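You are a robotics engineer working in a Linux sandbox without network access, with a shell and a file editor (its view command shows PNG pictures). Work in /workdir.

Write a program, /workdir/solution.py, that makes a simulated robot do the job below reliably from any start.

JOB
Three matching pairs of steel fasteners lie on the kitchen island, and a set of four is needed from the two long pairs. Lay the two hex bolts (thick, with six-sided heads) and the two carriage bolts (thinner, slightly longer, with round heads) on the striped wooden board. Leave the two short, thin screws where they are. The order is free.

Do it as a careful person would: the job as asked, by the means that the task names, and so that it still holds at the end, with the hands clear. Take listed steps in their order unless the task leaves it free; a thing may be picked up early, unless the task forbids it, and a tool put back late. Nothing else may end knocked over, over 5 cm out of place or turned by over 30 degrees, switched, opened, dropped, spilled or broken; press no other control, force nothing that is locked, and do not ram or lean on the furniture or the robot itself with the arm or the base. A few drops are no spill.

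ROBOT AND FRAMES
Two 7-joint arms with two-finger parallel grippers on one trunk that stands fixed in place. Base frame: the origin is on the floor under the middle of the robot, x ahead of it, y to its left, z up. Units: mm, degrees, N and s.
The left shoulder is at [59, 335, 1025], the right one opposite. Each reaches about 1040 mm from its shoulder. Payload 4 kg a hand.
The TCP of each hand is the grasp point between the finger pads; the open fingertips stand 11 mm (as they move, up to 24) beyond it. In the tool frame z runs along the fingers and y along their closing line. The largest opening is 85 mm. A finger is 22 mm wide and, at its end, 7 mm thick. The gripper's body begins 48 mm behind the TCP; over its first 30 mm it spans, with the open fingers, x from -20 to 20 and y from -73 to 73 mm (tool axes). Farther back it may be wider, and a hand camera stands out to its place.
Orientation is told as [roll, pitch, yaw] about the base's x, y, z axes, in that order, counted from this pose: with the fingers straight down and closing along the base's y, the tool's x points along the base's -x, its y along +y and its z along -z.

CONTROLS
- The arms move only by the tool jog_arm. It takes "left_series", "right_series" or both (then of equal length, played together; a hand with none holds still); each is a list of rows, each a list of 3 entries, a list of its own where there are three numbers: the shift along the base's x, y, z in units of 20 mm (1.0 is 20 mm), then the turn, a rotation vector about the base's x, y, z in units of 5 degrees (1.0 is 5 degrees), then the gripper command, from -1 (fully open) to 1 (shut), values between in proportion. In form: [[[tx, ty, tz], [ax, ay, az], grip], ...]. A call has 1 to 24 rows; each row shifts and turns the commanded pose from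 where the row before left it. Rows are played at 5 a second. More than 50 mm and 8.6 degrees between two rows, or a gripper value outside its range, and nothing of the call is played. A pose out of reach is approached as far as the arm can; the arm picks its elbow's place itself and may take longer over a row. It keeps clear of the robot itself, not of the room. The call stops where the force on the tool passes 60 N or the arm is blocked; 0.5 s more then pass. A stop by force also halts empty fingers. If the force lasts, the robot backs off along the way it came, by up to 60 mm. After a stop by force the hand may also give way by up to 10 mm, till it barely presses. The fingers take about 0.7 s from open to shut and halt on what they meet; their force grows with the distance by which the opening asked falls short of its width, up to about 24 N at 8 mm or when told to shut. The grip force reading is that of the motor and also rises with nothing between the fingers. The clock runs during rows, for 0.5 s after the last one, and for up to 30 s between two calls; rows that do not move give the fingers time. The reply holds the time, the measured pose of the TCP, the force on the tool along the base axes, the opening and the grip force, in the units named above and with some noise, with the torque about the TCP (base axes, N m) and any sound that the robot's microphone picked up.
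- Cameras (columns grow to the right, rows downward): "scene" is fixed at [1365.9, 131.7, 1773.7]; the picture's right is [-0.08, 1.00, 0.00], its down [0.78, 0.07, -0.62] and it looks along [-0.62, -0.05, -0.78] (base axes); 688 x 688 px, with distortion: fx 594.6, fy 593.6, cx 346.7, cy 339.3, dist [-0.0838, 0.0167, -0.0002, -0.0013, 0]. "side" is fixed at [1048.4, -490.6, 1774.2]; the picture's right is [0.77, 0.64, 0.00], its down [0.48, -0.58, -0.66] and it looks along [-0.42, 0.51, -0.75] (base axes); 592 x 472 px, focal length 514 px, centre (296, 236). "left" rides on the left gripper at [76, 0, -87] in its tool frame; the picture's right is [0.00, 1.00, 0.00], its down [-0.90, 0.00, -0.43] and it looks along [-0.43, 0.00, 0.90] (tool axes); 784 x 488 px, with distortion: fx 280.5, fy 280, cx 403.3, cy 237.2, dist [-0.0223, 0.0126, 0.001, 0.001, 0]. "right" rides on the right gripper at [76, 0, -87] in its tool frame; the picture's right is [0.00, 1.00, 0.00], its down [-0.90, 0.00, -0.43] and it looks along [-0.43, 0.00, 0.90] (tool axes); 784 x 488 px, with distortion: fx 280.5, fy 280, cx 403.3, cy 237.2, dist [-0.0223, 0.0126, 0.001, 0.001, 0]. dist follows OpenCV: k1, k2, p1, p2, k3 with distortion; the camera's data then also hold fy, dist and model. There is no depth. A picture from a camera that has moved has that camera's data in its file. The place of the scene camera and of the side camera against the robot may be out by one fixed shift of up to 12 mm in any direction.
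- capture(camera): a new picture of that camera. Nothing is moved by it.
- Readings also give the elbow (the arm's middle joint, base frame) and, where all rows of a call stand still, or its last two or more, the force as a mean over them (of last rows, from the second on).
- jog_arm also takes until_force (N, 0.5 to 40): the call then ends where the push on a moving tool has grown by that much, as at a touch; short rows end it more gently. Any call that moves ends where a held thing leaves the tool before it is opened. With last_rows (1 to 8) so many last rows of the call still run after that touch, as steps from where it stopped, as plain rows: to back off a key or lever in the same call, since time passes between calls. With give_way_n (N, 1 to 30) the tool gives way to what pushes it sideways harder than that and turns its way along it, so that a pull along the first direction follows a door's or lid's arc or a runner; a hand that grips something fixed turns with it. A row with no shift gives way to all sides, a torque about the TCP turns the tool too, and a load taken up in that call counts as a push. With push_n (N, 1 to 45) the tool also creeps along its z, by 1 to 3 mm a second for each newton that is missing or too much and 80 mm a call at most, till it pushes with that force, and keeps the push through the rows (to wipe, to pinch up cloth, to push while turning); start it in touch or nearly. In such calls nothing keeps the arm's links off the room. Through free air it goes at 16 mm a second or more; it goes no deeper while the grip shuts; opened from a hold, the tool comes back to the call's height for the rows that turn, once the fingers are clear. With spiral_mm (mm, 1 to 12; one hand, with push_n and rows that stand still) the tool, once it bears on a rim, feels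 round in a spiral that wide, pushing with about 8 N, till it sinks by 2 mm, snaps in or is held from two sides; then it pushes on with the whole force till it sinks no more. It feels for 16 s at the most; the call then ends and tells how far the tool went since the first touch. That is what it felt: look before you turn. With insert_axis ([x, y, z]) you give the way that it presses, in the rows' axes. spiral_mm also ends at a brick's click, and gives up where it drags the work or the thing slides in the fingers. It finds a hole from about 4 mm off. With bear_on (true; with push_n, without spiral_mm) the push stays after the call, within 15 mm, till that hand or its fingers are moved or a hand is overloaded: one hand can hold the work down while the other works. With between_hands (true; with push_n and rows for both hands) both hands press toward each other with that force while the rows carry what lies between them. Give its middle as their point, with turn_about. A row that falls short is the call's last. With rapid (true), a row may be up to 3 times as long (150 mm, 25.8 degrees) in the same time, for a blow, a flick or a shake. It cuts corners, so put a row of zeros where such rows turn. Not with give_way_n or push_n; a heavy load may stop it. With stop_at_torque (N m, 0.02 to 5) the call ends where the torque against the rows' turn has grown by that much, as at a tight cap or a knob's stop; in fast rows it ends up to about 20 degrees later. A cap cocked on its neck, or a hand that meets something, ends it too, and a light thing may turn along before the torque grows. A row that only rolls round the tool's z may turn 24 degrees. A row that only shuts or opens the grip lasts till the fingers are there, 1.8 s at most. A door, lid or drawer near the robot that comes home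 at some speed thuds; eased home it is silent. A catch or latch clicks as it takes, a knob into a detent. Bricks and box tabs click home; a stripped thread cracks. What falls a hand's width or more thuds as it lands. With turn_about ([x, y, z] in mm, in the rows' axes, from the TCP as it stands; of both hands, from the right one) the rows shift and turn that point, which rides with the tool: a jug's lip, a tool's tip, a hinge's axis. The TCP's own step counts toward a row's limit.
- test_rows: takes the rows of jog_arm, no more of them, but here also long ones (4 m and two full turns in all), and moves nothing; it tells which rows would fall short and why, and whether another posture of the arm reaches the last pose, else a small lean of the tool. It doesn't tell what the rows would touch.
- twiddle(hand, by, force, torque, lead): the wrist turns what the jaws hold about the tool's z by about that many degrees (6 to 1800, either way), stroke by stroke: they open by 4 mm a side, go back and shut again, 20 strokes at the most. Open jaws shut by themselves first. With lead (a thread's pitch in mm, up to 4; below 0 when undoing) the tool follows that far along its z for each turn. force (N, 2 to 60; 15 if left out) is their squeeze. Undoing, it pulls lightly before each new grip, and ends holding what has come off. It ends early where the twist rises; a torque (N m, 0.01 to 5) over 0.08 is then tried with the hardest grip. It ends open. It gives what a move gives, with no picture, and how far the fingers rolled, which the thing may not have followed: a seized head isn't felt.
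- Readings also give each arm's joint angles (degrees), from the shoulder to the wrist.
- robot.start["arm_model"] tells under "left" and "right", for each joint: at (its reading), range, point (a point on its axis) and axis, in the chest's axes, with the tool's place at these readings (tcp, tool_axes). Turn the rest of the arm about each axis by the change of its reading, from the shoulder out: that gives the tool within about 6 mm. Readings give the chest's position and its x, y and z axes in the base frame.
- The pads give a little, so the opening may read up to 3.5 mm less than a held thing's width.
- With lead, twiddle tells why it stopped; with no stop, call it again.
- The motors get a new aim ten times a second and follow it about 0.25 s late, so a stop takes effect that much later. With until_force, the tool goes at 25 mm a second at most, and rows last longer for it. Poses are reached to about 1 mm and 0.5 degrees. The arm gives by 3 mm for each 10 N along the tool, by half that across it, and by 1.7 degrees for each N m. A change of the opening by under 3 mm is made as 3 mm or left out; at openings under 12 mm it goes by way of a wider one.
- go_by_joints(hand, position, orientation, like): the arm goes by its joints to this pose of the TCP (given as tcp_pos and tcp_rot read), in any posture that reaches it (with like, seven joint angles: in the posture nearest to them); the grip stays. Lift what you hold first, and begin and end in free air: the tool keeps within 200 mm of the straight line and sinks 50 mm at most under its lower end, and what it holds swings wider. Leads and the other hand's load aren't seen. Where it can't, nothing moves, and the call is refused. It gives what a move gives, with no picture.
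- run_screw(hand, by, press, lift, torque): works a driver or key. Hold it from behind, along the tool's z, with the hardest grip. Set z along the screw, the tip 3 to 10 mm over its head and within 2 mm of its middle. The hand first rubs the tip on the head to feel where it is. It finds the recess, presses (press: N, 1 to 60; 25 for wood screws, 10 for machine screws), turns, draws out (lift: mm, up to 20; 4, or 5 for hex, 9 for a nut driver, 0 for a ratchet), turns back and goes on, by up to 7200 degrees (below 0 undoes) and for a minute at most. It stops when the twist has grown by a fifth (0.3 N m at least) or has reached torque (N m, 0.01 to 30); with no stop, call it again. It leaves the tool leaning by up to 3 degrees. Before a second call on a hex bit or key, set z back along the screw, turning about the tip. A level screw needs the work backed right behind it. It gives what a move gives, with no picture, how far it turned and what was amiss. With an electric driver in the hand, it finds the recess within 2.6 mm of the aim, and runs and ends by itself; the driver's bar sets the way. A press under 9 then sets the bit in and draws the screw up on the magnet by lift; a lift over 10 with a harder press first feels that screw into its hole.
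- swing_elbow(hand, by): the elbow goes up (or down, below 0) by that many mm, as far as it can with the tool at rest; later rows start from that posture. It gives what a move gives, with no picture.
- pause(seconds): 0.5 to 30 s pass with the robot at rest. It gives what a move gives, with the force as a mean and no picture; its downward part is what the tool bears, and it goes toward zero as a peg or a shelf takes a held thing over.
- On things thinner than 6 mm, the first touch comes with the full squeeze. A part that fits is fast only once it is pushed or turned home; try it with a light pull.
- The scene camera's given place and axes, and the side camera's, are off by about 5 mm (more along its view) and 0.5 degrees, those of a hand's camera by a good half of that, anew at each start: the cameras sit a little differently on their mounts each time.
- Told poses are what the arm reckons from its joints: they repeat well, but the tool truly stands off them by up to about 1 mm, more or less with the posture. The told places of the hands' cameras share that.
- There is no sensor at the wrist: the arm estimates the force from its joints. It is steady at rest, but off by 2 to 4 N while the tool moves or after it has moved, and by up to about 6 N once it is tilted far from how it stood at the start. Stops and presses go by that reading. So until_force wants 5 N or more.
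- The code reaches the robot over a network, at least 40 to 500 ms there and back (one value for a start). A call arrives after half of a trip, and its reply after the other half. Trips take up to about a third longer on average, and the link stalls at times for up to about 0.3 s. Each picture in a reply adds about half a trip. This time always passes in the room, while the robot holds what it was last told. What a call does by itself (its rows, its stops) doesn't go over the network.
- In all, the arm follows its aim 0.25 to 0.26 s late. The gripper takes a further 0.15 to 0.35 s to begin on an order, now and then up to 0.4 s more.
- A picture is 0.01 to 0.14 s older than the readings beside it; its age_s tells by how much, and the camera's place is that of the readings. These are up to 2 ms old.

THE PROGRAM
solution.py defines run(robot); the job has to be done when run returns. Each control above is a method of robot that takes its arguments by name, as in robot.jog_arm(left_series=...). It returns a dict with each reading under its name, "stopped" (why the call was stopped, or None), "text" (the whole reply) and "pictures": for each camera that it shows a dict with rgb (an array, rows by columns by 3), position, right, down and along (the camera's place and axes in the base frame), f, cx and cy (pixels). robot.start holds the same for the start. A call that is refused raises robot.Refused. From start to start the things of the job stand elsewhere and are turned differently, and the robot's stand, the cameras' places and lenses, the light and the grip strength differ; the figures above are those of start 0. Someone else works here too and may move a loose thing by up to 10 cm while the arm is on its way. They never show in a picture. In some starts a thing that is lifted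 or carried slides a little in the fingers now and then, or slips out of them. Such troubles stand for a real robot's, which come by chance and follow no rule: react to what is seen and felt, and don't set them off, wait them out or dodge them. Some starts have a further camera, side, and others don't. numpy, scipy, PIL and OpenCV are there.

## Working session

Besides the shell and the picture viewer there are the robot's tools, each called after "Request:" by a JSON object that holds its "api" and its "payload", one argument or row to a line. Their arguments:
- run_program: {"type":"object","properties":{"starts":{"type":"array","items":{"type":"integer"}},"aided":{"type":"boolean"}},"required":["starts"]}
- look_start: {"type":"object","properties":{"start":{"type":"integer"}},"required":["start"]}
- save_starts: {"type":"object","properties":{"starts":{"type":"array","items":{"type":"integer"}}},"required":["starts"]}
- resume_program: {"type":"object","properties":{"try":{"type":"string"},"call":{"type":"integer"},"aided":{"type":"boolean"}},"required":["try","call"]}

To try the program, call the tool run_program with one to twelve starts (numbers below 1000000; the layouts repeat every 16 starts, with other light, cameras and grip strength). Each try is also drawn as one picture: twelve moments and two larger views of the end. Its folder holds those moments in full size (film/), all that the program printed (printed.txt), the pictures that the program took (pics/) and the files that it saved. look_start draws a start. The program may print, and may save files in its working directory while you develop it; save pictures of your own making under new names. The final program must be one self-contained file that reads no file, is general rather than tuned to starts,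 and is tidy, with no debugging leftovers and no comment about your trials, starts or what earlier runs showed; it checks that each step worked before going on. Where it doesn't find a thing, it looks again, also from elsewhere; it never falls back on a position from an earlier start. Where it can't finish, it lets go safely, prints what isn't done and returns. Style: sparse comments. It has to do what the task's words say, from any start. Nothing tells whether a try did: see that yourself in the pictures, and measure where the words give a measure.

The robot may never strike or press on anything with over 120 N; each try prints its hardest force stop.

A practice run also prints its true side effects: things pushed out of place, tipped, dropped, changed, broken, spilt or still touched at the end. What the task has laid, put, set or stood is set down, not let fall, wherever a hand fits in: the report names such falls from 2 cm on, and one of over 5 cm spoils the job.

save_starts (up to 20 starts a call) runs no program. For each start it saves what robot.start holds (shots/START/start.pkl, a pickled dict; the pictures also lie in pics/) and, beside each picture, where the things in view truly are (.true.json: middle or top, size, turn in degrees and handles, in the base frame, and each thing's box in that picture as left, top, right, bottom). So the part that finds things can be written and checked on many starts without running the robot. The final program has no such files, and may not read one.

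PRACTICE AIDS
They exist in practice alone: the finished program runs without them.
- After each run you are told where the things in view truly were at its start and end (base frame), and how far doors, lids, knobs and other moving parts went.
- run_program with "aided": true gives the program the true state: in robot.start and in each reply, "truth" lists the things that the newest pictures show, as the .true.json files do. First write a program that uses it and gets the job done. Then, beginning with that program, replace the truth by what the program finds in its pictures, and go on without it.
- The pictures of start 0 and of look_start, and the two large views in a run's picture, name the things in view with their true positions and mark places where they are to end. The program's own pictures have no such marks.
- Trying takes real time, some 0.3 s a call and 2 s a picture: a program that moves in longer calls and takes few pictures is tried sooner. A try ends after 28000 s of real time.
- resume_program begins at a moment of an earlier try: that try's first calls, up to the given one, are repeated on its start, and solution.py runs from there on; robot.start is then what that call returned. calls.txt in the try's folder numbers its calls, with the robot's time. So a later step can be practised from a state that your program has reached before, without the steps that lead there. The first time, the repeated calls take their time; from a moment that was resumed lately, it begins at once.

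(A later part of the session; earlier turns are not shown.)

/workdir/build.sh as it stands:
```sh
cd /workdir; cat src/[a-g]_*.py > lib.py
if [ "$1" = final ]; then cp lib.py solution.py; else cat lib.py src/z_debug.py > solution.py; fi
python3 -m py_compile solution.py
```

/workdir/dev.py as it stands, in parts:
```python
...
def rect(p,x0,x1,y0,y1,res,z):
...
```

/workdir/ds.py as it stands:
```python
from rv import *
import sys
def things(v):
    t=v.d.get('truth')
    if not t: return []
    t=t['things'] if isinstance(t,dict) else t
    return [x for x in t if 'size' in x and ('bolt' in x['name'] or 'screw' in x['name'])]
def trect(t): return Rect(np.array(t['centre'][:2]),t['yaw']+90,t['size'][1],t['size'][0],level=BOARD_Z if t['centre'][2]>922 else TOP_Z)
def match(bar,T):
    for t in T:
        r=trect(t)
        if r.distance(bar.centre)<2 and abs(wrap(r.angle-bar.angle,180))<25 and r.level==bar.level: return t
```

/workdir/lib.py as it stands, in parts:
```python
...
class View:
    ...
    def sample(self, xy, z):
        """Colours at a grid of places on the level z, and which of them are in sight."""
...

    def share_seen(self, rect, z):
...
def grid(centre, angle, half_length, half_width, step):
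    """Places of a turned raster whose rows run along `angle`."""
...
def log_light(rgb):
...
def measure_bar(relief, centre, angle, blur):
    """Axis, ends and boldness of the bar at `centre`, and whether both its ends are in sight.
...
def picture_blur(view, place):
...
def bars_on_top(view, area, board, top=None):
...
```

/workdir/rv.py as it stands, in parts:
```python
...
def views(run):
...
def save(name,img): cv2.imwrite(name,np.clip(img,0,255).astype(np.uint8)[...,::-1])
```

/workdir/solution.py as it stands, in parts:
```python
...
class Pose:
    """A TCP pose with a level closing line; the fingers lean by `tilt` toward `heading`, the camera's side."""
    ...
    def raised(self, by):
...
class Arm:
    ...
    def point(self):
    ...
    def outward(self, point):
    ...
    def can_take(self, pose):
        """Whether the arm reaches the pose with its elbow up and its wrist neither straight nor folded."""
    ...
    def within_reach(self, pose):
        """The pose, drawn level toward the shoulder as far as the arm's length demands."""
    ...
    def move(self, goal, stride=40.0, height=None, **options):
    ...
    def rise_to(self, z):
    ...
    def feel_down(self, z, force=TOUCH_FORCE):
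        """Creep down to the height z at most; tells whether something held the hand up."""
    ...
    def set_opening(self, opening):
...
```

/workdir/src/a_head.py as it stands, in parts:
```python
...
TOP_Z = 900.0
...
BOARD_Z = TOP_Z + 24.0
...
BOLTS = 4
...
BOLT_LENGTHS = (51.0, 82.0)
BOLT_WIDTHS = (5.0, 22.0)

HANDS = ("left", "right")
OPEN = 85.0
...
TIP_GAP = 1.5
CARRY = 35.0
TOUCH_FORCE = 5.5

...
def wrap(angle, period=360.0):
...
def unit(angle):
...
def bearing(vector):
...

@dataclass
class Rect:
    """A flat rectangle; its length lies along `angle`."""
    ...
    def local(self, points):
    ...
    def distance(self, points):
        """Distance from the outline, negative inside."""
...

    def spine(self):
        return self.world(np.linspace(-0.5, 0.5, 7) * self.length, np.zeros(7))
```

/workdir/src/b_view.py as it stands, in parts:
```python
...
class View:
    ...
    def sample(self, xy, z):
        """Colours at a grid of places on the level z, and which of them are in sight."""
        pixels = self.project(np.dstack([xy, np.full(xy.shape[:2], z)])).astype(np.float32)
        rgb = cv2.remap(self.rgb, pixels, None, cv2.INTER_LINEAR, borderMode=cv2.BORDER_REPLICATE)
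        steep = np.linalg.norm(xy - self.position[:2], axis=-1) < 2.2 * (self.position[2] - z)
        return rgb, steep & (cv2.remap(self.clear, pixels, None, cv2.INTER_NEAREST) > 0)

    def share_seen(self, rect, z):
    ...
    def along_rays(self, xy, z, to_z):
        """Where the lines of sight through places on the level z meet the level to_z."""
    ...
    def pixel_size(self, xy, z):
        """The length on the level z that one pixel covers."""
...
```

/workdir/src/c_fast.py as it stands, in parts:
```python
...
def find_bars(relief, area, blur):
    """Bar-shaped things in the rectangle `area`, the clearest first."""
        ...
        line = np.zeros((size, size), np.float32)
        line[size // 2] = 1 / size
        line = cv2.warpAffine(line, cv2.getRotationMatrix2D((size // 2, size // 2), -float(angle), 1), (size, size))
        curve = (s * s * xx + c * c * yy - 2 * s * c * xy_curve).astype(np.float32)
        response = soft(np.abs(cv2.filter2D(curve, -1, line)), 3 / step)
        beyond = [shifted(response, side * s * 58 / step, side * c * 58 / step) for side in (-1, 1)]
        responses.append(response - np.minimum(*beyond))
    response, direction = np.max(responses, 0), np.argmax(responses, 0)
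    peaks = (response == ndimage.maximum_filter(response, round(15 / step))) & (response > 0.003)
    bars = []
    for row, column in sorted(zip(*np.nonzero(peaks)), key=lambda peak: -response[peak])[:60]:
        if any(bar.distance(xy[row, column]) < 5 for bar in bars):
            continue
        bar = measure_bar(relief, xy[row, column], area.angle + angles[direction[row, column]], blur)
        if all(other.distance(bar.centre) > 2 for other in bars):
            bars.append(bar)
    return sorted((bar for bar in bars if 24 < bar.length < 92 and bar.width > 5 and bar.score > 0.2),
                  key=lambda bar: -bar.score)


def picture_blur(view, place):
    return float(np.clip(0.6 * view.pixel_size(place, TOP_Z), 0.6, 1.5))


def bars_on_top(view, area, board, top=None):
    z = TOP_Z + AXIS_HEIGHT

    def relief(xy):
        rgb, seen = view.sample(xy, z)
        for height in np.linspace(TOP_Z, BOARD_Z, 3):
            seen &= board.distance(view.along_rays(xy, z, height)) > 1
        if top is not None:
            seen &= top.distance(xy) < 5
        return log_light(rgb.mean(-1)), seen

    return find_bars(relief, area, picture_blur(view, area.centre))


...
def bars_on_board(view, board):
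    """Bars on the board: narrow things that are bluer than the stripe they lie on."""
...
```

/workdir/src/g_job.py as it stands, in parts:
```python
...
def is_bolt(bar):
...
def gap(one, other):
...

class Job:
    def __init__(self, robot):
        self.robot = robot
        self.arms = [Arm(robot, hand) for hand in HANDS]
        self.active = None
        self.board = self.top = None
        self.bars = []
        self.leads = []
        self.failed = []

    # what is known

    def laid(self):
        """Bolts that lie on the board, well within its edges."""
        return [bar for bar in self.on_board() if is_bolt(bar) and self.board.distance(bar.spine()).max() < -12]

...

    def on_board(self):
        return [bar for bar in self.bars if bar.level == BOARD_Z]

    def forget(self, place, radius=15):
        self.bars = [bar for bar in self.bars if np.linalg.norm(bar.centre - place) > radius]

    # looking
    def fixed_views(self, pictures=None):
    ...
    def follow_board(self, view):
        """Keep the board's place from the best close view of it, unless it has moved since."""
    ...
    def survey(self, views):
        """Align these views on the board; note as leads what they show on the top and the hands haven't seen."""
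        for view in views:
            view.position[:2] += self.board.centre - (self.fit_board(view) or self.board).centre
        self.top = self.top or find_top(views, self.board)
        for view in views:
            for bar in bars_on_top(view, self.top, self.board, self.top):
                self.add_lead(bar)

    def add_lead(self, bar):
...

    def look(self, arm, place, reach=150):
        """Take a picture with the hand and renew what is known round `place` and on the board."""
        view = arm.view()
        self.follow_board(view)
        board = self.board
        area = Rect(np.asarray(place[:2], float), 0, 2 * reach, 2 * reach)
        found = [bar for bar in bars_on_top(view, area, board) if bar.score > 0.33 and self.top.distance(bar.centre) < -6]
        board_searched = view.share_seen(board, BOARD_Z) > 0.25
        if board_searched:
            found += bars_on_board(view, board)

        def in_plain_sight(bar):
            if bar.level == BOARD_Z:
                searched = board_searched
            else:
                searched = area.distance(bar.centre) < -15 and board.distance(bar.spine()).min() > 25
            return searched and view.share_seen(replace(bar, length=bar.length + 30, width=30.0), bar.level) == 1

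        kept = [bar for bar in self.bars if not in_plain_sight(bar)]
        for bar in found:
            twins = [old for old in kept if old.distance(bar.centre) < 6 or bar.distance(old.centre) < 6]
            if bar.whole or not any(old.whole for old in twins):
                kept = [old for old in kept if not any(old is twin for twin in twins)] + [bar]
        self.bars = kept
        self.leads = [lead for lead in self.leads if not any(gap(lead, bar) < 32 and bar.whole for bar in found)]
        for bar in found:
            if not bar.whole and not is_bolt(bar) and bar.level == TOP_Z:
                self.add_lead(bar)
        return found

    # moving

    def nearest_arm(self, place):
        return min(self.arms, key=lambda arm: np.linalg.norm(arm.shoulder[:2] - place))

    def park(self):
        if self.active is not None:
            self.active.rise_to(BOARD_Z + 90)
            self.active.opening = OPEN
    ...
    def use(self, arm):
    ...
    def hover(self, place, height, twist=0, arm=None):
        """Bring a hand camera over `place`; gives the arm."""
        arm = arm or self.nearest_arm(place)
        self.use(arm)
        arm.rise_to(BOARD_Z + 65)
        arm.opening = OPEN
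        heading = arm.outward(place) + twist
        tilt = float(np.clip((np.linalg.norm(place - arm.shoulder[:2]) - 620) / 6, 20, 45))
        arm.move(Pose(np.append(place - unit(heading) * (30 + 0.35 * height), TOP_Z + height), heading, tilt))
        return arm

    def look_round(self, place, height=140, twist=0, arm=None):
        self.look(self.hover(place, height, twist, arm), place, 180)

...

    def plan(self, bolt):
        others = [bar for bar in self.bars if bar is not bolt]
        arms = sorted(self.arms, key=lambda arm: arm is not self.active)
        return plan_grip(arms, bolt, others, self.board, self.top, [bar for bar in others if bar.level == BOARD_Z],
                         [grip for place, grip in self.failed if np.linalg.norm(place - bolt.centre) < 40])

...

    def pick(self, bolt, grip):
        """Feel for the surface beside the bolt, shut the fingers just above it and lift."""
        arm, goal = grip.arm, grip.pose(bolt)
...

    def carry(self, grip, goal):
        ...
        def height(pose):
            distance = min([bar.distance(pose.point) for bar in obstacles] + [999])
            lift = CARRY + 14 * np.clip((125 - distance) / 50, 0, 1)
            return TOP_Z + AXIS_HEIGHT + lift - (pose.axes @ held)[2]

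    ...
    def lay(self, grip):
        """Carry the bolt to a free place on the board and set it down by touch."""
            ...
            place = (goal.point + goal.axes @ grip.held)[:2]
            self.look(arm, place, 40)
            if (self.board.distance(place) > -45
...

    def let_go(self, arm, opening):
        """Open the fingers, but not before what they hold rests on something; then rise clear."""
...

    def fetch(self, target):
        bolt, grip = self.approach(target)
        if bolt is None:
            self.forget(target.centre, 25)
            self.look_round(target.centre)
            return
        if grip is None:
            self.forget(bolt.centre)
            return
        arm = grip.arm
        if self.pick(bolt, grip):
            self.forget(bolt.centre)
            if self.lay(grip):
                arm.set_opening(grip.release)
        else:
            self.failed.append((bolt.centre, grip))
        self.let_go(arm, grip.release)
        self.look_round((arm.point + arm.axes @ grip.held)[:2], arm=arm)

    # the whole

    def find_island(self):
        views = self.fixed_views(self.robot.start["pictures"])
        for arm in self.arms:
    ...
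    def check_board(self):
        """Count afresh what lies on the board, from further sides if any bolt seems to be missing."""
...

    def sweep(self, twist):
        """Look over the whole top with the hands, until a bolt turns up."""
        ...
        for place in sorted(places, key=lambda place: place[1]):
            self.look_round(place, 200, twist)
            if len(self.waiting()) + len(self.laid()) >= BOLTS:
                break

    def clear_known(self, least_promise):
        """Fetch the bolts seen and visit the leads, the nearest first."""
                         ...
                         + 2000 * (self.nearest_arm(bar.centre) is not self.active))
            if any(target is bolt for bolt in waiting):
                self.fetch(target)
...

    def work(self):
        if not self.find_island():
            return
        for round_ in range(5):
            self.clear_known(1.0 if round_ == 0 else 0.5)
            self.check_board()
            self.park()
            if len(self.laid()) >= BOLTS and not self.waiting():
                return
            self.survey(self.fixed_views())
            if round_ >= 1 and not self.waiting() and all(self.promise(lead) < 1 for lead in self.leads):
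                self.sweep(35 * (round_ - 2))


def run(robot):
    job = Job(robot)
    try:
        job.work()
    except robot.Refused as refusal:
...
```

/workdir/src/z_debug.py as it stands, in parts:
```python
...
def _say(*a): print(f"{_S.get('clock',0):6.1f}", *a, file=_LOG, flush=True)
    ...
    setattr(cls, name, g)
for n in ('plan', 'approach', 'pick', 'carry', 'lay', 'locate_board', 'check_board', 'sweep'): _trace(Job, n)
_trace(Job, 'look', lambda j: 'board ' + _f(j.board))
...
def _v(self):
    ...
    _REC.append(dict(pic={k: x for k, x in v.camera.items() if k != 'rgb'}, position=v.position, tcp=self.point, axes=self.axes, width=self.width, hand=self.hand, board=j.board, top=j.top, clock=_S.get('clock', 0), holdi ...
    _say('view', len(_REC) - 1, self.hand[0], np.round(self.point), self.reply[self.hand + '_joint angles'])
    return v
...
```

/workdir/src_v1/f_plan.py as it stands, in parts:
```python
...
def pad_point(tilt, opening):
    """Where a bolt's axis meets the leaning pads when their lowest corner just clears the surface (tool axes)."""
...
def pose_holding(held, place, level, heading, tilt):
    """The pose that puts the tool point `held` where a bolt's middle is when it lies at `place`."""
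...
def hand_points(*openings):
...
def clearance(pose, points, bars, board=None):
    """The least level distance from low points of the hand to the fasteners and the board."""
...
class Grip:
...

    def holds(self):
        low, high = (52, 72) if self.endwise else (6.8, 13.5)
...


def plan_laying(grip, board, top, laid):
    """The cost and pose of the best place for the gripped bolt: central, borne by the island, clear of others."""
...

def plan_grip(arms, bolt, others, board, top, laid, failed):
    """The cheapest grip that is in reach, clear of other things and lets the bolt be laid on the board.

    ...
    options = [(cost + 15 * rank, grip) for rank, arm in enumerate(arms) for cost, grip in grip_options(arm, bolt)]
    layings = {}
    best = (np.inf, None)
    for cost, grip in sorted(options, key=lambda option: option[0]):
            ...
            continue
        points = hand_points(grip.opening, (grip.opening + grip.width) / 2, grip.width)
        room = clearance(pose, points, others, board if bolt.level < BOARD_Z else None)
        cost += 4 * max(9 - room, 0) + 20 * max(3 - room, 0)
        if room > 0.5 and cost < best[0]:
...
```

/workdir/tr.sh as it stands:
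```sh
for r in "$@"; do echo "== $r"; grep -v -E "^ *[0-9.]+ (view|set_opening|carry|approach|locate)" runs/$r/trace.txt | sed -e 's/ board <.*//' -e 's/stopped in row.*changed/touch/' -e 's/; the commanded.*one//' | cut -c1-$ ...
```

```bash
cd /workdir && grep -n "view" runs/008_start16/trace.txt | cut -c1-60 | sed -n '1,30p' | tr '\n' ';'; W=230 sh tr.sh 008_start16 | grep -v -E "feel_down|LAG" | head -14; python3 - <<'E'
from sheet import *
V=views('008_start16'); ims=[]
p=np.array([658.,-320])
for i,v in enumerate(V):
    if v.share_seen(Rect(p,4,70,20),906)>0.9 and len(ims)<6:
        rgb,seen=v.sample(grid(p,4,100,60,0.5),906.5); ims.append(rgb)
        def relief(xy):
            rgb,seen=v.sample(xy,906.5); return log_light(rgb.mean(-1)),seen
        print(i,f(measure_bar(relief,p,4,picture_blur(v,p))),f(bars_on_top(v,Rect(p,0,200,200),v.board)))
while len(ims)<6: ims.append(ims[0]*0)
save('o.png',np.vstack([np.hstack(ims[:3]),np.hstack(ims[3:])]))
E
```

```text
2:  26.1 view 0 r [ 839.  -60. 1119.] [13.5, 44.9, -15.3, 43;4:  35.4 view 1 r [ 660.  -50. 1040.] [15.1, 36.1, -19.3, 62;6:  39.4 view 2 r [ 690. -268. 1040.] [-2.6, 31.9, -14.2, 68;9:  42.9 view 3 r [ 652. -321.  997.] [-21.4, 23.4, -24.6, 1;12:  45.5 view 4 r [ 579. -322. 1040.] [-13.1, 16.8, -18.1, ;14:  49.3 view 5 r [ 566. -324. 1039.] [-13.9, 15.2, -18.3, ;17:  54.0 view 6 r [ 652. -323.  997.] [-22.0, 23.5, -24.3, ;20:  56.5 view 7 r [ 580. -324. 1040.] [-12.1, 16.7, -16.3, ;23:  61.8 view 8 r [ 769. -264.  997.] [22.3, 46.3, 9.9, 56.;25:  64.0 view 9 r [ 767. -264.  955.] [22.6, 47.2, 10.4, 62;32:  77.5 view 10 r [ 897. -117.  962.] [10.0, 63.6, -19.3, ;37:  85.9 view 11 r [ 827. -134. 1041.] [6.2, 42.4, -17.4, 6;39:  90.2 view 12 r [ 590. -582. 1040.] [-32.5, 25.5, -10.8,;41:  98.5 view 13 l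 [ 811.  259. 1040.] [8.7, 39.5, 7.6, 60.;44: 100.9 view 14 l [883. 250. 998.] [11.4, 53.2, 12.7, 41.8;46: 103.0 view 15 l [882. 249. 955.] [11.7, 54.3, 12.3, 47.4;53: 115.7 view 16 l [890.  83. 962.] [17.7, 62.8, 6.2, 27.4,;58: 124.6 view 17 l [ 819.  105. 1040.] [18.6, 41.5, 4.9, 61;60: 128.1 view 18 l [ 665.  406. 1039.] [-0.6, 27.7, 11.3, 7;63: 132.3 view 19 l [733. 432. 996.] [-26.0, 33.1, -14.3, 85;65: 134.7 view 20 l [733. 432. 954.] [-27.3, 36.4, -16.6, 89;73: 149.8 view 21 l [892.   1. 975.] [23.2, 64.7, 10.2, 24.0;78: 159.5 view 22 l [ 826.   28. 1038.] [24.8, 45.1, 8.3, 56;80: 162.2 view 23 l [ 847.   35. 1100.] [23.4, 47.2, 9.4, 41;84: 172.3 view 24 r [ 583. -322. 1039.] [-15.1, 18.0, -21.4,;86: 176.8 view 25 r [ 590. -584. 1040.] [-33.5, 25.7, -12.1,;88: 183.2 view 26 r [ 848.  -36. 1100.] [13.9, 48.4, -20.3, ;90: 186.9 view 27 r [ 838.  -85. 1069.] [-2.3, 62.7, -46.1, ;92: 191.3 view 28 r [ 808.   -6. 1070.] [39.4, 59.5, 19.1, 2;96: 201.4 view 29 r [ 583. -317. 1038.] [9.8, 16.6, 11.1, 91;== 008_start16
  26.1 survey [[v v v v]] -> None <873,-81 a90 L1100 W480 s2> leads <744,414 a-10 L60 W9 s0.75>1.20 <889,252 a7 L67 W20 s1.1>1.20 <662,-314 a9 L54 W16 s1.1 cut>1.20 <768,-258 a-44 L69 W14 s0.91>1.20 <661,-614 a-0 L51 W12 s0.8 cut>
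  35.4 look [r [732. -16.] 180] -> [<733,-151 a-50 L44 W7 s0.79> <731,-2 a90 L40 W7 s0.6>]
  39.4 look [r [ 768. -258.] 180] -> [<658,-320 a3 L60 W14 s0.85> <733,-153 a-49 L41 W7 s0.81> <774,-267 a-43 L59 W11 s0.8>]
  39.4 plan [<658,-320 a3 L60 W14 s0.85>] -> G(r across turn8 t35 sl0 o38) 
  42.9 look [r [ 658. -320.]] -> [<773,-268 a-45 L60 W16 s1.2> <645,-322 a2 L85 W11 s1.2 cut>]
  45.5 look [r [ 658. -320.] 180] -> [<769,-265 a-45 L52 W17 s1.2 cut> <730,-155 a-46 L41 W11 s0.92>]
  49.3 look [r [ 645. -322.] 180] -> [<762,-260 a-46 L36 W17 s1.4 cut> <658,-321 a4 L63 W11 s0.95> <730,-155 a-46 L41 W11 s0.94>]
  49.3 plan [<658,-321 a4 L63 W11 s0.95>] -> G(r across turn8 t35 sl0 o38) 
  54.0 look [r [ 658. -321.]] -> [<773,-268 a-44 L60 W16 s1.3> <644,-322 a4 L86 W11 s1.2 cut>]
  56.5 look [r [ 658. -321.] 180] -> [<769,-265 a-44 L51 W17 s1.3 cut> <730,-155 a-46 L41 W11 s0.93>]
  56.5 plan [<773,-268 a-44 L60 W16 s1.3>] -> G(r across turn0 t35 sl0 o38) 
  61.8 look [r [ 773. -268.]] -> [<772,-267 a-42 L61 W12 s1.4>]
  64.0 look [r [ 772. -267.]] -> [<774,-265 a-42 L61 W14 s1.3>]
2 <658,-320 a3.0 L60 W14 s0.85> [<658,-320 a3.0 L60 W14 s0.85> <767,-261 a-13.0 L40 W19 s0.71> <592,-224 a33.0 L43 W16 s0.66 cut> <628,-228 a89.0 L53 W15 s0.44 cut> <612,-238 a44.5 L63 W8 s0.33>]
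3 <645,-321 a3.0 L85 W11 s1.2 cut> [<645,-322 a2.5 L85 W11 s1.2 cut> <757,-253 a20.5 L24 W18 s0.77>]
4 <612,-329 a4.0 L154 W6 s0.34> []
5 <659,-321 a4.0 L63 W11 s0.95> [<757,-249 a35.5 L24 W12 s1.4> <659,-321 a4.0 L63 W11 s0.95>]
6 <644,-322 a4.5 L86 W11 s1.2 cut> [<644,-322 a4.0 L86 W11 s1.2 cut> <757,-255 a21.0 L24 W19 s0.72>]
7 <612,-329 a1.0 L153 W9 s0.53> []
```

View /workdir/o.png

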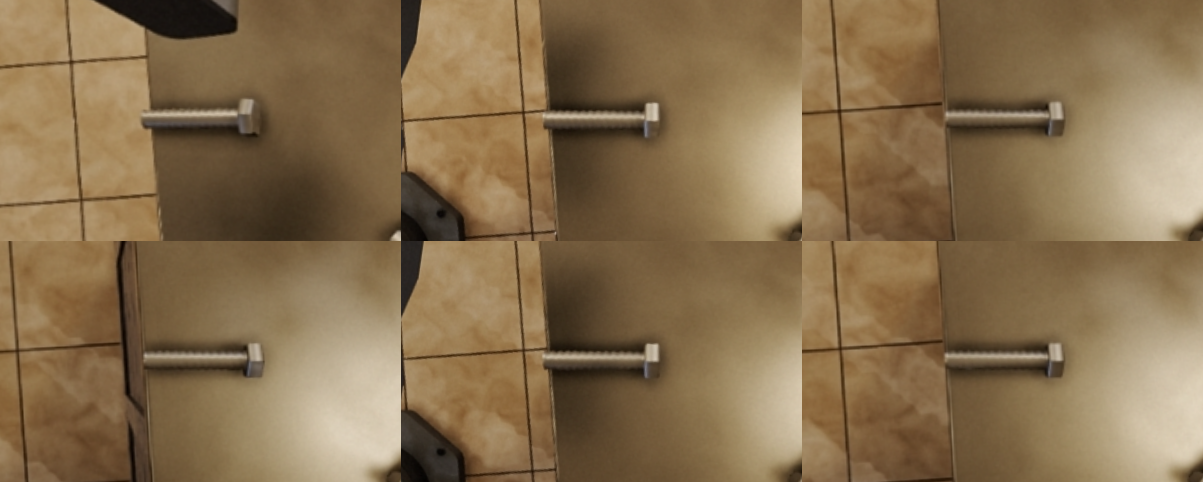

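```bash
cd /workdir && W=330 sh tr.sh 008_start3 | grep -E "survey|sweep|check|pick" ; W=200 sh tr.sh 008_start12 008_start30| grep -v -E "feel_down|LAG" | grep -A3 -B1 STOP
```

```text
  26.0 survey [[v v v v]] -> None <739,-62 a90 L1100 W480 s1.9> leads <790,362 a52 L64 W14 s0.71>1.20 <599,7 a90 L45 W9 s0.5>0.91 <833,-377 a32 L60 W10 s0.59>1.20 <617,251 a-54 L70 W12 s0.46>1.20 <601,-142 a-52 L44 W9 s0.85>0.87 <788,-456 a12 L66 W14 s0.38>1.20
  56.9 pick [<616,252 a-54 L67 W9 s1.4> G(l across turn0 t25 sl0 o38)] -> True 
 100.2 pick [<831,-371 a34 L54 W11 s1.4> G(r across turn0 t25 sl0 o38)] -> True 
 135.0 pick [<791,-450 a11 L63 W11 s1.4> G(r across turn0 t25 sl0 o38)] -> True 
 152.0 check_board [] -> None 
 157.4 survey [[v v]] -> None <739,-62 a90 L1100 W480 s1.9> leads <599,11 a90 L45 W8 s0.51>0.91 <601,-142 a-52 L44 W9 s0.85>0.87
 172.6 check_board [] -> None 
 178.2 survey [[v v]] -> None <739,-62 a90 L1100 W480 s1.9> leads 
 215.7 sweep [-35] -> None 
 237.2 pick [<788,362 a50 L65 W9 s1.2> G(l across turn0 t25 sl0 o38)] -> True 
 257.4 check_board [] -> None 
 127.2 pick [<843,-274 a-64 L61 W12 s1.4> G(r END turn90 t20 sl0 o85.0)] -> True 
 130.5 STOP stopped in row 12 (right hand): the held thing left the tool [752.4 -45.3 970.4] 0.0
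 130.5 lay [G(r END turn90 t20 sl0 o85.0)] -> False 
 133.1 look [r [752. -45.] 180] -> [<588,-51 a89 L40 W9 s0.69 cut> <769,-88 a-34 L61 W11 s0 B> <753,114 a-22 L70 W12 s0 B> <737,59 a-19 L71 W10 s0 B>]
 136.8 look [r [ 691. -451.] 180] -> [<690,-433 a80 L61 W14 s0.61>]
--
 152.7 pick [<690,-433 a81 L59 W18 s1.1> G(r across turn0 t15 sl0 o38)] -> True 
 154.3 STOP stopped in row 5 (right hand): the held thing left the tool [ 699.3 -339.8  965.2] 0.0
 154.3 lay [G(r across turn0 t15 sl0 o38)] -> False 
 158.2 look [r [ 701. -337.] 180] -> [<694,-394 a70 L59 W12 s0.8>]
 158.2 plan [<694,-394 a70 L59 W12 s0.8>] -> G(r across turn0 t15 sl0 o38) 
--
  54.8 pick [<582,446 a13 L67 W14 s0.9> G(l across turn0 t0 sl0 o38)] -> True 
  56.9 STOP stopped in row 7 (left hand): the held thing left the tool [515.2 582.4 960.6] 0.0
  56.9 lay [G(l across turn0 t0 sl0 o38)] -> False 
  60.1 look [l [516. 583.] 180] -> [<535,556 a22 L61 W10 s0 B>]
  60.1 plan [<670,342 a16 L56 W8 s1.4>] -> G(l across turn0 t0 sl0 o38) 
```

```bash
cd /workdir && W=230 sh tr.sh 008_start3 | grep -v -E "feel_down|LAG" | sed -n '3,12p;26,34p'; python3 - <<'E'
from sheet import *
V=views('008_start3'); ims=[]
p=np.array([790.,364])
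for i,v in enumerate(V):
    if v.share_seen(Rect(p,51,70,20),906)>0.5 and len(ims)<6:
        rgb,seen=v.sample(grid(p,51,100,60,0.5),906.5); ims.append(rgb*np.where(seen,1,.6)[...,None])
        def relief(xy):
            rgb,seen=v.sample(xy,906.5); return log_light(rgb.mean(-1)),seen
        print(i,f(measure_bar(relief,p,51,picture_blur(v,p))))
while len(ims)<6: ims.append(ims[0]*0)
save('o.png',np.vstack([np.hstack(ims[:3]),np.hstack(ims[3:])]))
E
```

```text
  37.4 look [l [617. 251.] 180] -> [<616,251 a-56 L65 W10 s0.98>]
  37.4 plan [<616,251 a-56 L65 W10 s0.98>] -> G(l across turn0 t25 sl0 o38) 
  41.8 look [l [616. 251.]] -> [<616,252 a-54 L67 W9 s1.4> <789,363 a51 L70 W9 s1>]
  44.5 look [l [616. 252.]] -> [<616,252 a-54 L67 W9 s1.4> <778,347 a18 L35 W17 s0.69>]
  56.9 pick [<616,252 a-54 L67 W9 s1.4> G(l across turn0 t25 sl0 o38)] -> True 
  60.3 look [l [819.  38.] 40] -> [<850,50 a-22 L32 W11 s0 cut B>]
  62.9 look [l [841. 120.] 40] -> []
  68.2 lay [G(l across turn0 t25 sl0 o38)] -> True 
  73.4 look [l [840. 120.] 180] -> [<843,119 a-14 L67 W8 s0 B>]
  81.9 look [r [ 833. -377.] 180] -> [<793,-451 a12 L61 W11 s0.91> <834,-369 a34 L61 W13 s0.8>]
 149.0 look [r [837. -88.] 180] -> [<840,-89 a18 L64 W11 s0 B> <842,120 a-17 L69 W12 s0 B> <819,-28 a24 L66 W11 s0 B>]
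 152.0 look [r [859.   8.] 180] -> [<842,-89 a17 L65 W10 s0 cut B> <843,121 a-16 L68 W10 s0 B> <818,-31 a22 L62 W11 s0 B>]
 152.0 check_board [] -> None 
 157.4 survey [[v v]] -> None <739,-62 a90 L1100 W480 s1.9> leads <599,11 a90 L45 W8 s0.51>0.91 <601,-142 a-52 L44 W9 s0.85>0.87
 164.2 look [l [599.  11.] 180] -> [<602,-136 a-51 L46 W9 s0.86> <600,13 a-89 L42 W9 s0.74>]
 168.8 look [l [859.   8.] 180] -> [<838,-91 a21 L63 W13 s0 B> <859,114 a-16 L30 W8 s0 cut B> <816,-32 a20 L61 W12 s0 B>]
 172.6 look [l [859.   8.] 180] -> [<851,-87 a20 L36 W10 s0 cut B> <842,118 a-16 L67 W10 s0 B> <817,-32 a21 L62 W11 s0 B>]
 172.6 check_board [] -> None 
 178.2 survey [[v v]] -> None <739,-62 a90 L1100 W480 s1.9> leads 
2 <789,363 a50.5 L71 W9 s1>
3 <784,360 a49.5 L62 W12 s0.82 cut>
5 <789,363 a54.5 L66 W13 s1.2 cut>
6 <795,371 a52.0 L57 W10 s1.1 cut>
16 <790,363 a51.5 L69 W12 s1>
19 <790,362 a53.5 L69 W12 s1.2>
```

View /workdir/o.png

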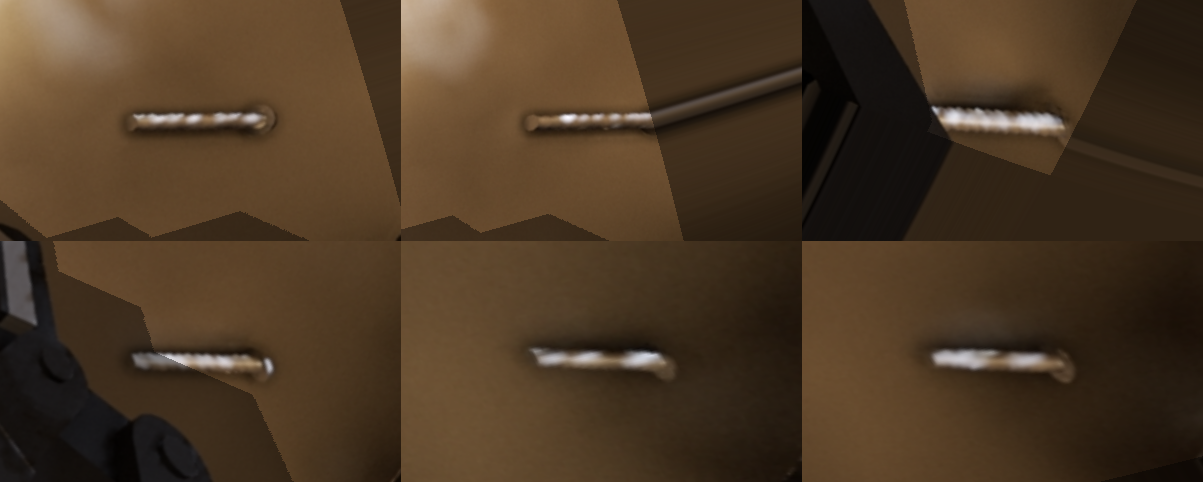

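```bash
cd /workdir && python3 - <<'E'
def sub(path, old, new):
    s=open(path).read(); assert s.count(old)==1,(path,old,s.count(old)); open(path,'w').write(s.replace(old,new))
G='src/g_job.py'; C='src/c_fast.py'; B='src/b_view.py'; F='src/f_plan.py'
sub(B,'''        steep = np.linalg.norm(xy - self.position[:2], axis=-1) < 2.2 * (self.position[2] - z)
        return rgb, steep & (cv2.remap(self.clear, pixels, None, cv2.INTER_NEAREST) > 0)
''','''        return rgb, (cv2.remap(self.clear, pixels, None, cv2.INTER_NEAREST) > 0) & (self.slant(xy, z) < 2.2)

    def slant(self, xy, z):
        """The tangent of the angle between the line of sight and the vertical."""
        return np.linalg.norm(xy - self.position[:2], axis=-1) / (self.position[2] - z)
''')
sub(C,'''& (response > 0.003)
''','''& (response > 0.003)
    peaks &= area.distance(xy) < -20
''')
sub(C,'def bars_on_top(view, area, board, top=None):','def bars_on_top(view, area, board, top):')
sub(C,'''        if top is not None:
            seen &= top.distance(xy) < 5
        return log_light(rgb.mean(-1)), seen
''','''        return log_light(rgb.mean(-1)), seen & (top.distance(xy) < 8)
''')
sub(C,'''    return find_bars(relief, area, picture_blur(view, area.centre))''','''    blur = float(np.clip(0.6 * view.pixel_size(area.centre, TOP_Z), 0.6, 1.5))
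    return [bar for bar in find_bars(relief, area, blur) if top.distance(bar.centre) < -6]''')
sub(C,'''def picture_blur(view, place):
    return float(np.clip(0.6 * view.pixel_size(place, TOP_Z), 0.6, 1.5))


''','')
sub(G,'bars_on_top(view, self.top, self.board, self.top)','bars_on_top(view, self.top.grown(20), self.board, self.top)')
sub('src/a_head.py','''    def spine(self):''','''    def grown(self, by):
        return replace(self, length=self.length + 2 * by, width=self.width + 2 * by)

    def spine(self):''')

s=open(G).read()
a=s.index('    def look(self'); b=s.index('    # moving')
s=s[:a]+'''    def look(self, arm, place, reach=170):
        """Take a picture with the hand and renew what is known round `place` and on the board."""
        view = arm.view()
        self.follow_board(view)
        area = Rect(np.asarray(place[:2], float), 0, 2 * reach, 2 * reach)
        found = [bar for bar in bars_on_top(view, area, self.board, self.top) if bar.score > 0.33]
        found += bars_on_board(view, self.board)
        # A bolt astride the board's edge shows as two pieces; the longer one stands for it.
        pieces = [bar for bar in found if self.astride(bar)]
        found = [bar for bar in found if not any(
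            piece.level != bar.level and piece.length > bar.length and gap(piece, bar) < 50 for piece in pieces)
            or bar.whole]
        for bar in found:
            bar.whole &= view.slant(bar.centre, bar.level) < STEEP
        self.renew(found, [bar for bar in self.bars if not self.in_plain_sight(bar, view, area)])
        return found

    def in_plain_sight(self, bar, view, area):
        """Whether the view must have shown the bar, were it still there."""
        if bar.level == BOARD_Z:
            searched = view.share_seen(self.board, BOARD_Z) > 0.25
        else:
            hidden = self.board.distance(view.along_rays(bar.spine(), TOP_Z, BOARD_Z)).min() < 5
            searched = area.distance(bar.centre) < -30 and not hidden
        return searched and view.slant(bar.centre, bar.level) < STEEP and view.share_seen(bar.grown(12), bar.level) == 1

    def renew(self, found, kept):
        for bar in found:
            twins = [old for old in kept if overlap(old, bar)]
            if bar.whole or self.astride(bar) or not any(old.whole for old in twins):
                kept = [old for old in kept if old not in twins] + [bar]
        self.bars = kept
        self.leads = [lead for lead in self.leads if not any(gap(lead, bar) < 32 and bar.whole for bar in found)]
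        for bar in found:
            if not bar.whole and not self.wanted(bar) and bar.level == TOP_Z:
                self.add_lead(bar)

'''+s[b:]
a=s.index('    def laid(self'); b=s.index('    def on_board')
s=s[:a]+'''    def astride(self, bar):
        """Whether the bar is cut off at the board's edge, as after a slip there."""
        return not bar.whole and np.abs(self.board.distance(bar.spine()[[0, -1]])).min() < 9

    def wanted(self, bar):
        return is_bolt(bar) or self.astride(bar) and bar.length < BOLT_LENGTHS[1]

    def laid(self):
        """Bolts that lie on the board, well within its edges."""
        return [bar for bar in self.on_board() if is_bolt(bar) and self.board.distance(bar.spine()).max() < -9]

    def waiting(self):
        laid = self.laid()
        return [bar for bar in self.bars if self.wanted(bar) and bar not in laid]

    def others(self, bolt):
        return [bar for bar in self.bars if not overlap(bar, bolt)]

'''+s[b:]
a=s.index('    def plan(self'); b=s.index('    def pick(')
s=s[:a]+'''    def by_preference(self):
        return sorted(self.arms, key=lambda arm: arm is not self.active)

    def failed_at(self, bolt):
        return [grip for place, grip in self.failed if np.linalg.norm(place - bolt.centre) < 40]

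    def plan(self, bolt):
        return plan_grip(self.by_preference(), bolt, self.others(bolt), self.board, self.top, self.failed_at(bolt))

    def approach(self, bolt):
        """Come down over the bolt, looking anew at each height; gives it and its grip once it has stayed put."""
        grip, heights = None, []
        for _ in range(9):
            if not heights:
                grip, heights = self.plan(bolt), [70, 28]
                if grip is None:
                    return bolt, None
            arm = grip.arm
            if arm is not self.active or np.linalg.norm(arm.point[:2] - bolt.centre) > 60:
                self.use(arm)
                arm.rise_to(TRAVEL_Z)
            arm.opening = OPEN
            if arm.move(grip.pose(bolt).raised(heights.pop(0))):
                return None, None
            seen = [bar for bar in self.look(arm, bolt.centre) if self.wanted(bar) and gap(bar, bolt) < 25]
            if not seen:
                return None, None
            now = min(seen, key=lambda bar: gap(bar, bolt))
            now.angle = bolt.angle + wrap(now.angle - bolt.angle, 180)
            along, across = np.abs(bolt.local(now.centre))
            moved = (along > (7 if now.whole else 14) or across > 7 or abs(now.angle - bolt.angle) > 6
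                     or now.level != bolt.level)
            if moved or len(heights) == 1 and grip.room(now, self.others(now), self.board) < 0.5:
                heights = []
            elif not heights:
                return now, grip
            bolt = now
        return bolt, None

    def draw_clear(self, bolt):
        """Roll a bolt that no grip fits away from its neighbour, in ever longer strokes of the shut fingertips."""
        stroke = plan_stroke(self.by_preference(), bolt, self.others(bolt), self.board, self.top)
        if stroke is None:
            return
        arm, start, way = stroke
        self.use(arm)
        arm.rise_to(TRAVEL_Z)
        arm.opening = 0.0
        arm.move(start.raised(70))
        for length in (9, 16, 30):
            arm.move(start.raised(30), 20)
            arm.feel_down(start.point[2] + 1)
            arm.move(Pose(arm.aim_point + np.append(length * way, 0), start.heading, start.tilt), 4)
            arm.rise_to(start.point[2] + 30)

'''+s[b:]
a=s.index('    def fetch('); b=s.index('    # the whole')
s=s[:a]+'''    def fetch(self, target):
        """One attempt at one bolt; it ends with a look at the place where the bolt should now be."""
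        bolt, grip = self.approach(target)
        if bolt is None:
            self.forget(target)
            self.look_round(target.centre)
        elif grip is None:
            if bolt.level == TOP_Z:
                self.draw_clear(bolt)
            self.forget(bolt)
            self.look_round(bolt.centre)
        else:
            arm = grip.arm
            picked = self.pick(bolt, grip)
            self.forget(bolt)
            if not picked:
                self.failed.append((bolt.centre, grip))
            elif self.lay(grip):
                arm.set_opening(grip.release)
            self.let_go(arm, grip.release)
            self.look_round((arm.point + arm.axes @ grip.held)[:2], arm=arm)

'''+s[b:]
a=s.index('    def work(self'); b=s.index('def run(')
s=s[:a]+'''    def work(self):
        if not self.find_island():
            return
        for round_, self.twist in enumerate((0, 30, -30, 55, -55)):
            if round_ > 0:
                self.bars = self.on_board()
                self.survey(self.fixed_views())
            self.clear_known(1.0 if round_ == 0 else 0.5)
            if round_ > 1:
                self.sweep()
                self.clear_known(0.5)
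            self.check_board()
            self.park()
            if len(self.laid()) >= BOLTS:
                return


'''+s[b:]
s=s.replace('BOARD_Z + 65','TRAVEL_Z')
open(G,'w').write(s)
sub(G,'''    def forget(self, place, radius=15):
        self.bars = [bar for bar in self.bars if np.linalg.norm(bar.centre - place) > radius]
''','''    def forget(self, bolt):
        self.bars = self.others(bolt)
''')
sub(G,'''class Job:''','''def overlap(one, other):
    return min(one.distance(other.centre), other.distance(one.centre)) < 3


class Job:''')
sub(G,'''        self.failed = []
''','''        self.failed = []
        self.twist = 0
''')
sub(G,'heading = arm.outward(place) + twist','heading = arm.outward(place) + (twist or self.twist)')
sub(G,'place, 180)','place, 200)')
sub(G,'self.look(arm, place, 40)','self.look(arm, place, 30)')
sub(G,'''    def sweep(self, twist):''','''    def sweep(self):''')
sub(G,'''            self.look_round(place, 200, twist)
            if len(self.waiting()) + len(self.laid()) >= BOLTS:
                break
''','''            if len(self.waiting()) + len(self.laid()) < BOLTS:
                self.look_round(place, 200)
''')
sub(G,'if any(target is bolt for bolt in waiting):','if target in waiting:')
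sub('src/a_head.py','@dataclass\nclass Rect','@dataclass(eq=False)\nclass Rect')
sub('src/a_head.py','CARRY = 35.0\n','CARRY = 38.0\nTRAVEL_Z = BOARD_Z + 65\n')
sub('src/a_head.py','BOLT_WIDTHS = (5.0, 22.0)\n','BOLT_WIDTHS = (5.0, 22.0)\nSTEEP = 1.1\n')
sub(G,'lift = CARRY + 14 *','lift = CARRY + 11 *')
sub(F,'''    def holds(self):''','''    def room(self, bolt, others, board):
        points = hand_points(self.opening, (self.opening + self.width) / 2, self.width)
        return clearance(self.pose(bolt), points, others, board if bolt.level < BOARD_Z else None)

    def holds(self):''')
sub(F,'''        points = hand_points(grip.opening, (grip.opening + grip.width) / 2, grip.width)
        room = clearance(pose, points, others, board if bolt.level < BOARD_Z else None)
''','''        room = grip.room(bolt, others, board)
''')
sub(F,'def plan_grip(arms, bolt, others, board, top, laid, failed):','def plan_grip(arms, bolt, others, board, top, failed):')
sub(F,'''    layings = {}
''','''    laid = [bar for bar in others if bar.level == BOARD_Z]
    layings = {}
''')
s=open(F).read().rstrip()+'''


def plan_stroke(arms, bolt, others, board, top):
    """An arm, a pose with the shut fingertips as far behind the shank as fits, and the way to more room."""
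    def room(way):
        spine = bolt.spine() + 40 * way
        return min([-top.distance(spine).max()] + [rect.distance(spine).min() for rect in others + [board]])

    way = max((unit(bolt.angle + side) for side in (-90, 90)), key=room)
    for behind, skew, tilt, arm, flip in product(range(13, -6, -1), (0, -20, 20), range(0, 51, 5), arms, (0, 180)):
        pose = pose_holding(pad_point(tilt, 0), bolt.centre - behind * way, TOP_Z, bolt.angle + flip + skew, tilt)
        if (arm.can_take(pose) and arm.can_take(pose.raised(30))
                and clearance(pose.raised(8), hand_points(0), others, board) > 1):
            return arm, pose, way
    return None


'''
open(F,'w').write(s)
D='src/z_debug.py'
sub(D,"'check_board', 'sweep')","'check_board', 'sweep', 'draw_clear')")
s=open(D).read()
s=s.replace("def run(robot):\n","def run(robot):\n    _S['drops'] = list(globals().get('DROPS', []))\n")
s=s.replace("_say('view', len(_REC) - 1,","_say('view', len(_REC) - 1, ' '.join(f\"{t['name'][0]}({t['centre'][0]:.0f},{t['centre'][1]:.0f},{t['centre'][2]:.0f} a{wrap(t['yaw']+90,180):.0f} t{t['tilt']} d{j.board.distance(np.array(t['centre'])):.0f})\" for t in (_S.get('truth') or []) if 'bolt' in t['name'] and j.board and abs(j.board.distance(np.array(t['centre'])))<50),")
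s+='''
_lay = Job.lay
def _drop(self, grip):
    if not _S['drops'] or _S.get('just'):
        _S['just'] = False
        return _lay(self, grip)
    off, ang, lift = _S['drops'].pop(0); arm = grip.arm; b = self.board
    here = (arm.point + arm.axes @ grip.held)[:2]
    goal = plan_laying(grip, b, self.top, self.on_board())[1]
    line = np.linspace(here, goal.point[:2], 600); p = line[np.argmin(np.abs(b.distance(line) - off))]
    n = bearing([b.distance(p + (1, 0)) - b.distance(p), b.distance(p + (0, 1)) - b.distance(p)])
    h = n + 90 + ang - 90 * grip.endwise; h = arm.outward(p) + wrap(h - arm.outward(p), 180)
    pose = arm.within_reach(pose_holding(grip.held, p, TOP_Z, h, grip.tilt).raised(lift))
    arm.move(pose.raised(10), 25); arm.move(pose); arm.set_opening(grip.release); _say('DROP', off, ang, np.round(p)); _S['just'] = True
    return False
Job.lay = _drop
'''
open(D,'w').write(s)
E
sh build.sh; echo "DROPS=[(8,0,27),(5,10,27),(12,0,27),(3,60,27)]" >> solution.py; python3 -c "import solution"; rm -f trace.txt
```

```text
(no output)
```

Request:
{"api": "run_program", "payload": {
  "starts": [9,4],
  "aided": true
}}

```text
start 9: the program ran to its end; ended at 1355 s after 636 calls; force stops 0; side effects: none; picture: runs/009_start9/film.png
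truly, at the start (base frame, mm): hex bolt middle [648.0, -390.0, 909.0], turned -173.0 degrees; striped board middle [778.0, 0.0, 912.0], turned 2.0 degrees; hex bolt middle [638.0, -253.0, 909.0], turned -74.0 degrees; carriage bolt middle [601.0, 403.0, 907.0], turned 13.0 degrees; carriage bolt middle [727.0, 318.0, 907.0], turned 161.0 degrees; machine screw middle [568.0, -2.0, 905.0], turned 0.0 degrees
truly, at the end (base frame, mm): hex bolt middle [740.0, -68.0, 933.0], turned -68.0 degrees; striped board middle [778.0, 5.0, 912.0], turned 2.0 degrees; hex bolt middle [725.0, -196.0, 909.0], turned -88.0 degrees; carriage bolt middle [749.0, 20.0, 931.0], turned -115.0 degrees; carriage bolt middle [674.0, 198.0, 907.0], turned 95.0 degrees; machine screw middle [569.0, -152.0, 905.0], turned 40.0 degrees
truly, parts that move: island right drawer slides from 0 (shut) to 280 (open) mm: 0 at the start, 0 to 0 on the way, 0 at the end; island left drawer slides from 0 (shut) to 280 (open) mm: 0 at the start, 0 to 0 on the way, 0 at the end
Not done: only 2 of the 4 long bolts were seen to lie on the board.

start 4: the program ran to its end; ended at 2613 s after 1462 calls; force stops 0; side effects: none; picture: runs/009_start4/film.png
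truly, at the start (base frame, mm): hex bolt middle [689.0, -408.0, 909.0], turned -125.0 degrees; striped board middle [803.0, -40.0, 912.0], turned 13.0 degrees; hex bolt middle [831.0, -379.0, 909.0], turned 93.0 degrees; carriage bolt middle [542.0, 459.0, 907.0], turned 81.0 degrees; carriage bolt middle [866.0, 395.0, 907.0], turned 78.0 degrees; machine screw middle [601.0, -117.0, 905.0], turned 40.0 degrees; machine screw middle [600.0, 33.0, 905.0], turned 0.0 degrees
truly, at the end (base frame, mm): hex bolt middle [784.0, -129.0, 933.0], turned -74.0 degrees; striped board middle [804.0, -40.0, 912.0], turned 13.0 degrees; hex bolt middle [808.0, -252.0, 909.0], turned 103.0 degrees; carriage bolt middle [749.0, 20.0, 931.0], turned 65.0 degrees; carriage bolt middle [803.0, -37.0, 931.0], turned 153.0 degrees; machine screw middle [601.0, -117.0, 905.0], turned 40.0 degrees
truly, parts that move: island left drawer slides from 0 (shut) to 280 (open) mm: 0 at the start, 0 to 0 on the way, 0 at the end; island right drawer slides from 0 (shut) to 280 (open) mm: 0 at the start, 0 to 0 on the way, 0 at the end
Not done: only 3 of the 4 long bolts were seen to lie on the board.
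```

```bash
cd /workdir && ls && wc -l src/*.py && cat build.sh && cat tr.sh
```

```text
__pycache__
bt.pkl
build.sh
dev.py
ds.pkl
ds.py
exp1.py
lib.py
lib0.py
m0.png
m1.png
m2.png
m3.png
mont.py
o.png
pics
runs
rv.py
sheet.py
shots
sm.py
solution.py
src
src_v1
start0
t_board.py
t_ds.py
t_fix.py
t_hand.py
t_ob.py
t_par.py
t_plan.py
t_st.py
tr.sh
   83 src/a_head.py
  177 src/b_view.py
  162 src/c_fast.py
   30 src/d_cal.py
  170 src/e_arm.py
  148 src/f_plan.py
  397 src/g_job.py
   74 src/z_debug.py
 1241 total
cd /workdir; cat src/[a-g]_*.py > lib.py
if [ "$1" = final ]; then cp lib.py solution.py; else cat lib.py src/z_debug.py > solution.py; fi
python3 -m py_compile solution.py
for r in "$@"; do echo "== $r"; grep -v -E "^ *[0-9.]+ (view|set_opening|carry|approach|locate)" runs/$r/trace.txt | sed -e 's/ board <.*//' -e 's/stopped in row.*changed/touch/' -e 's/; the commanded.*one//' | cut -c1-${W:-200}; done
```

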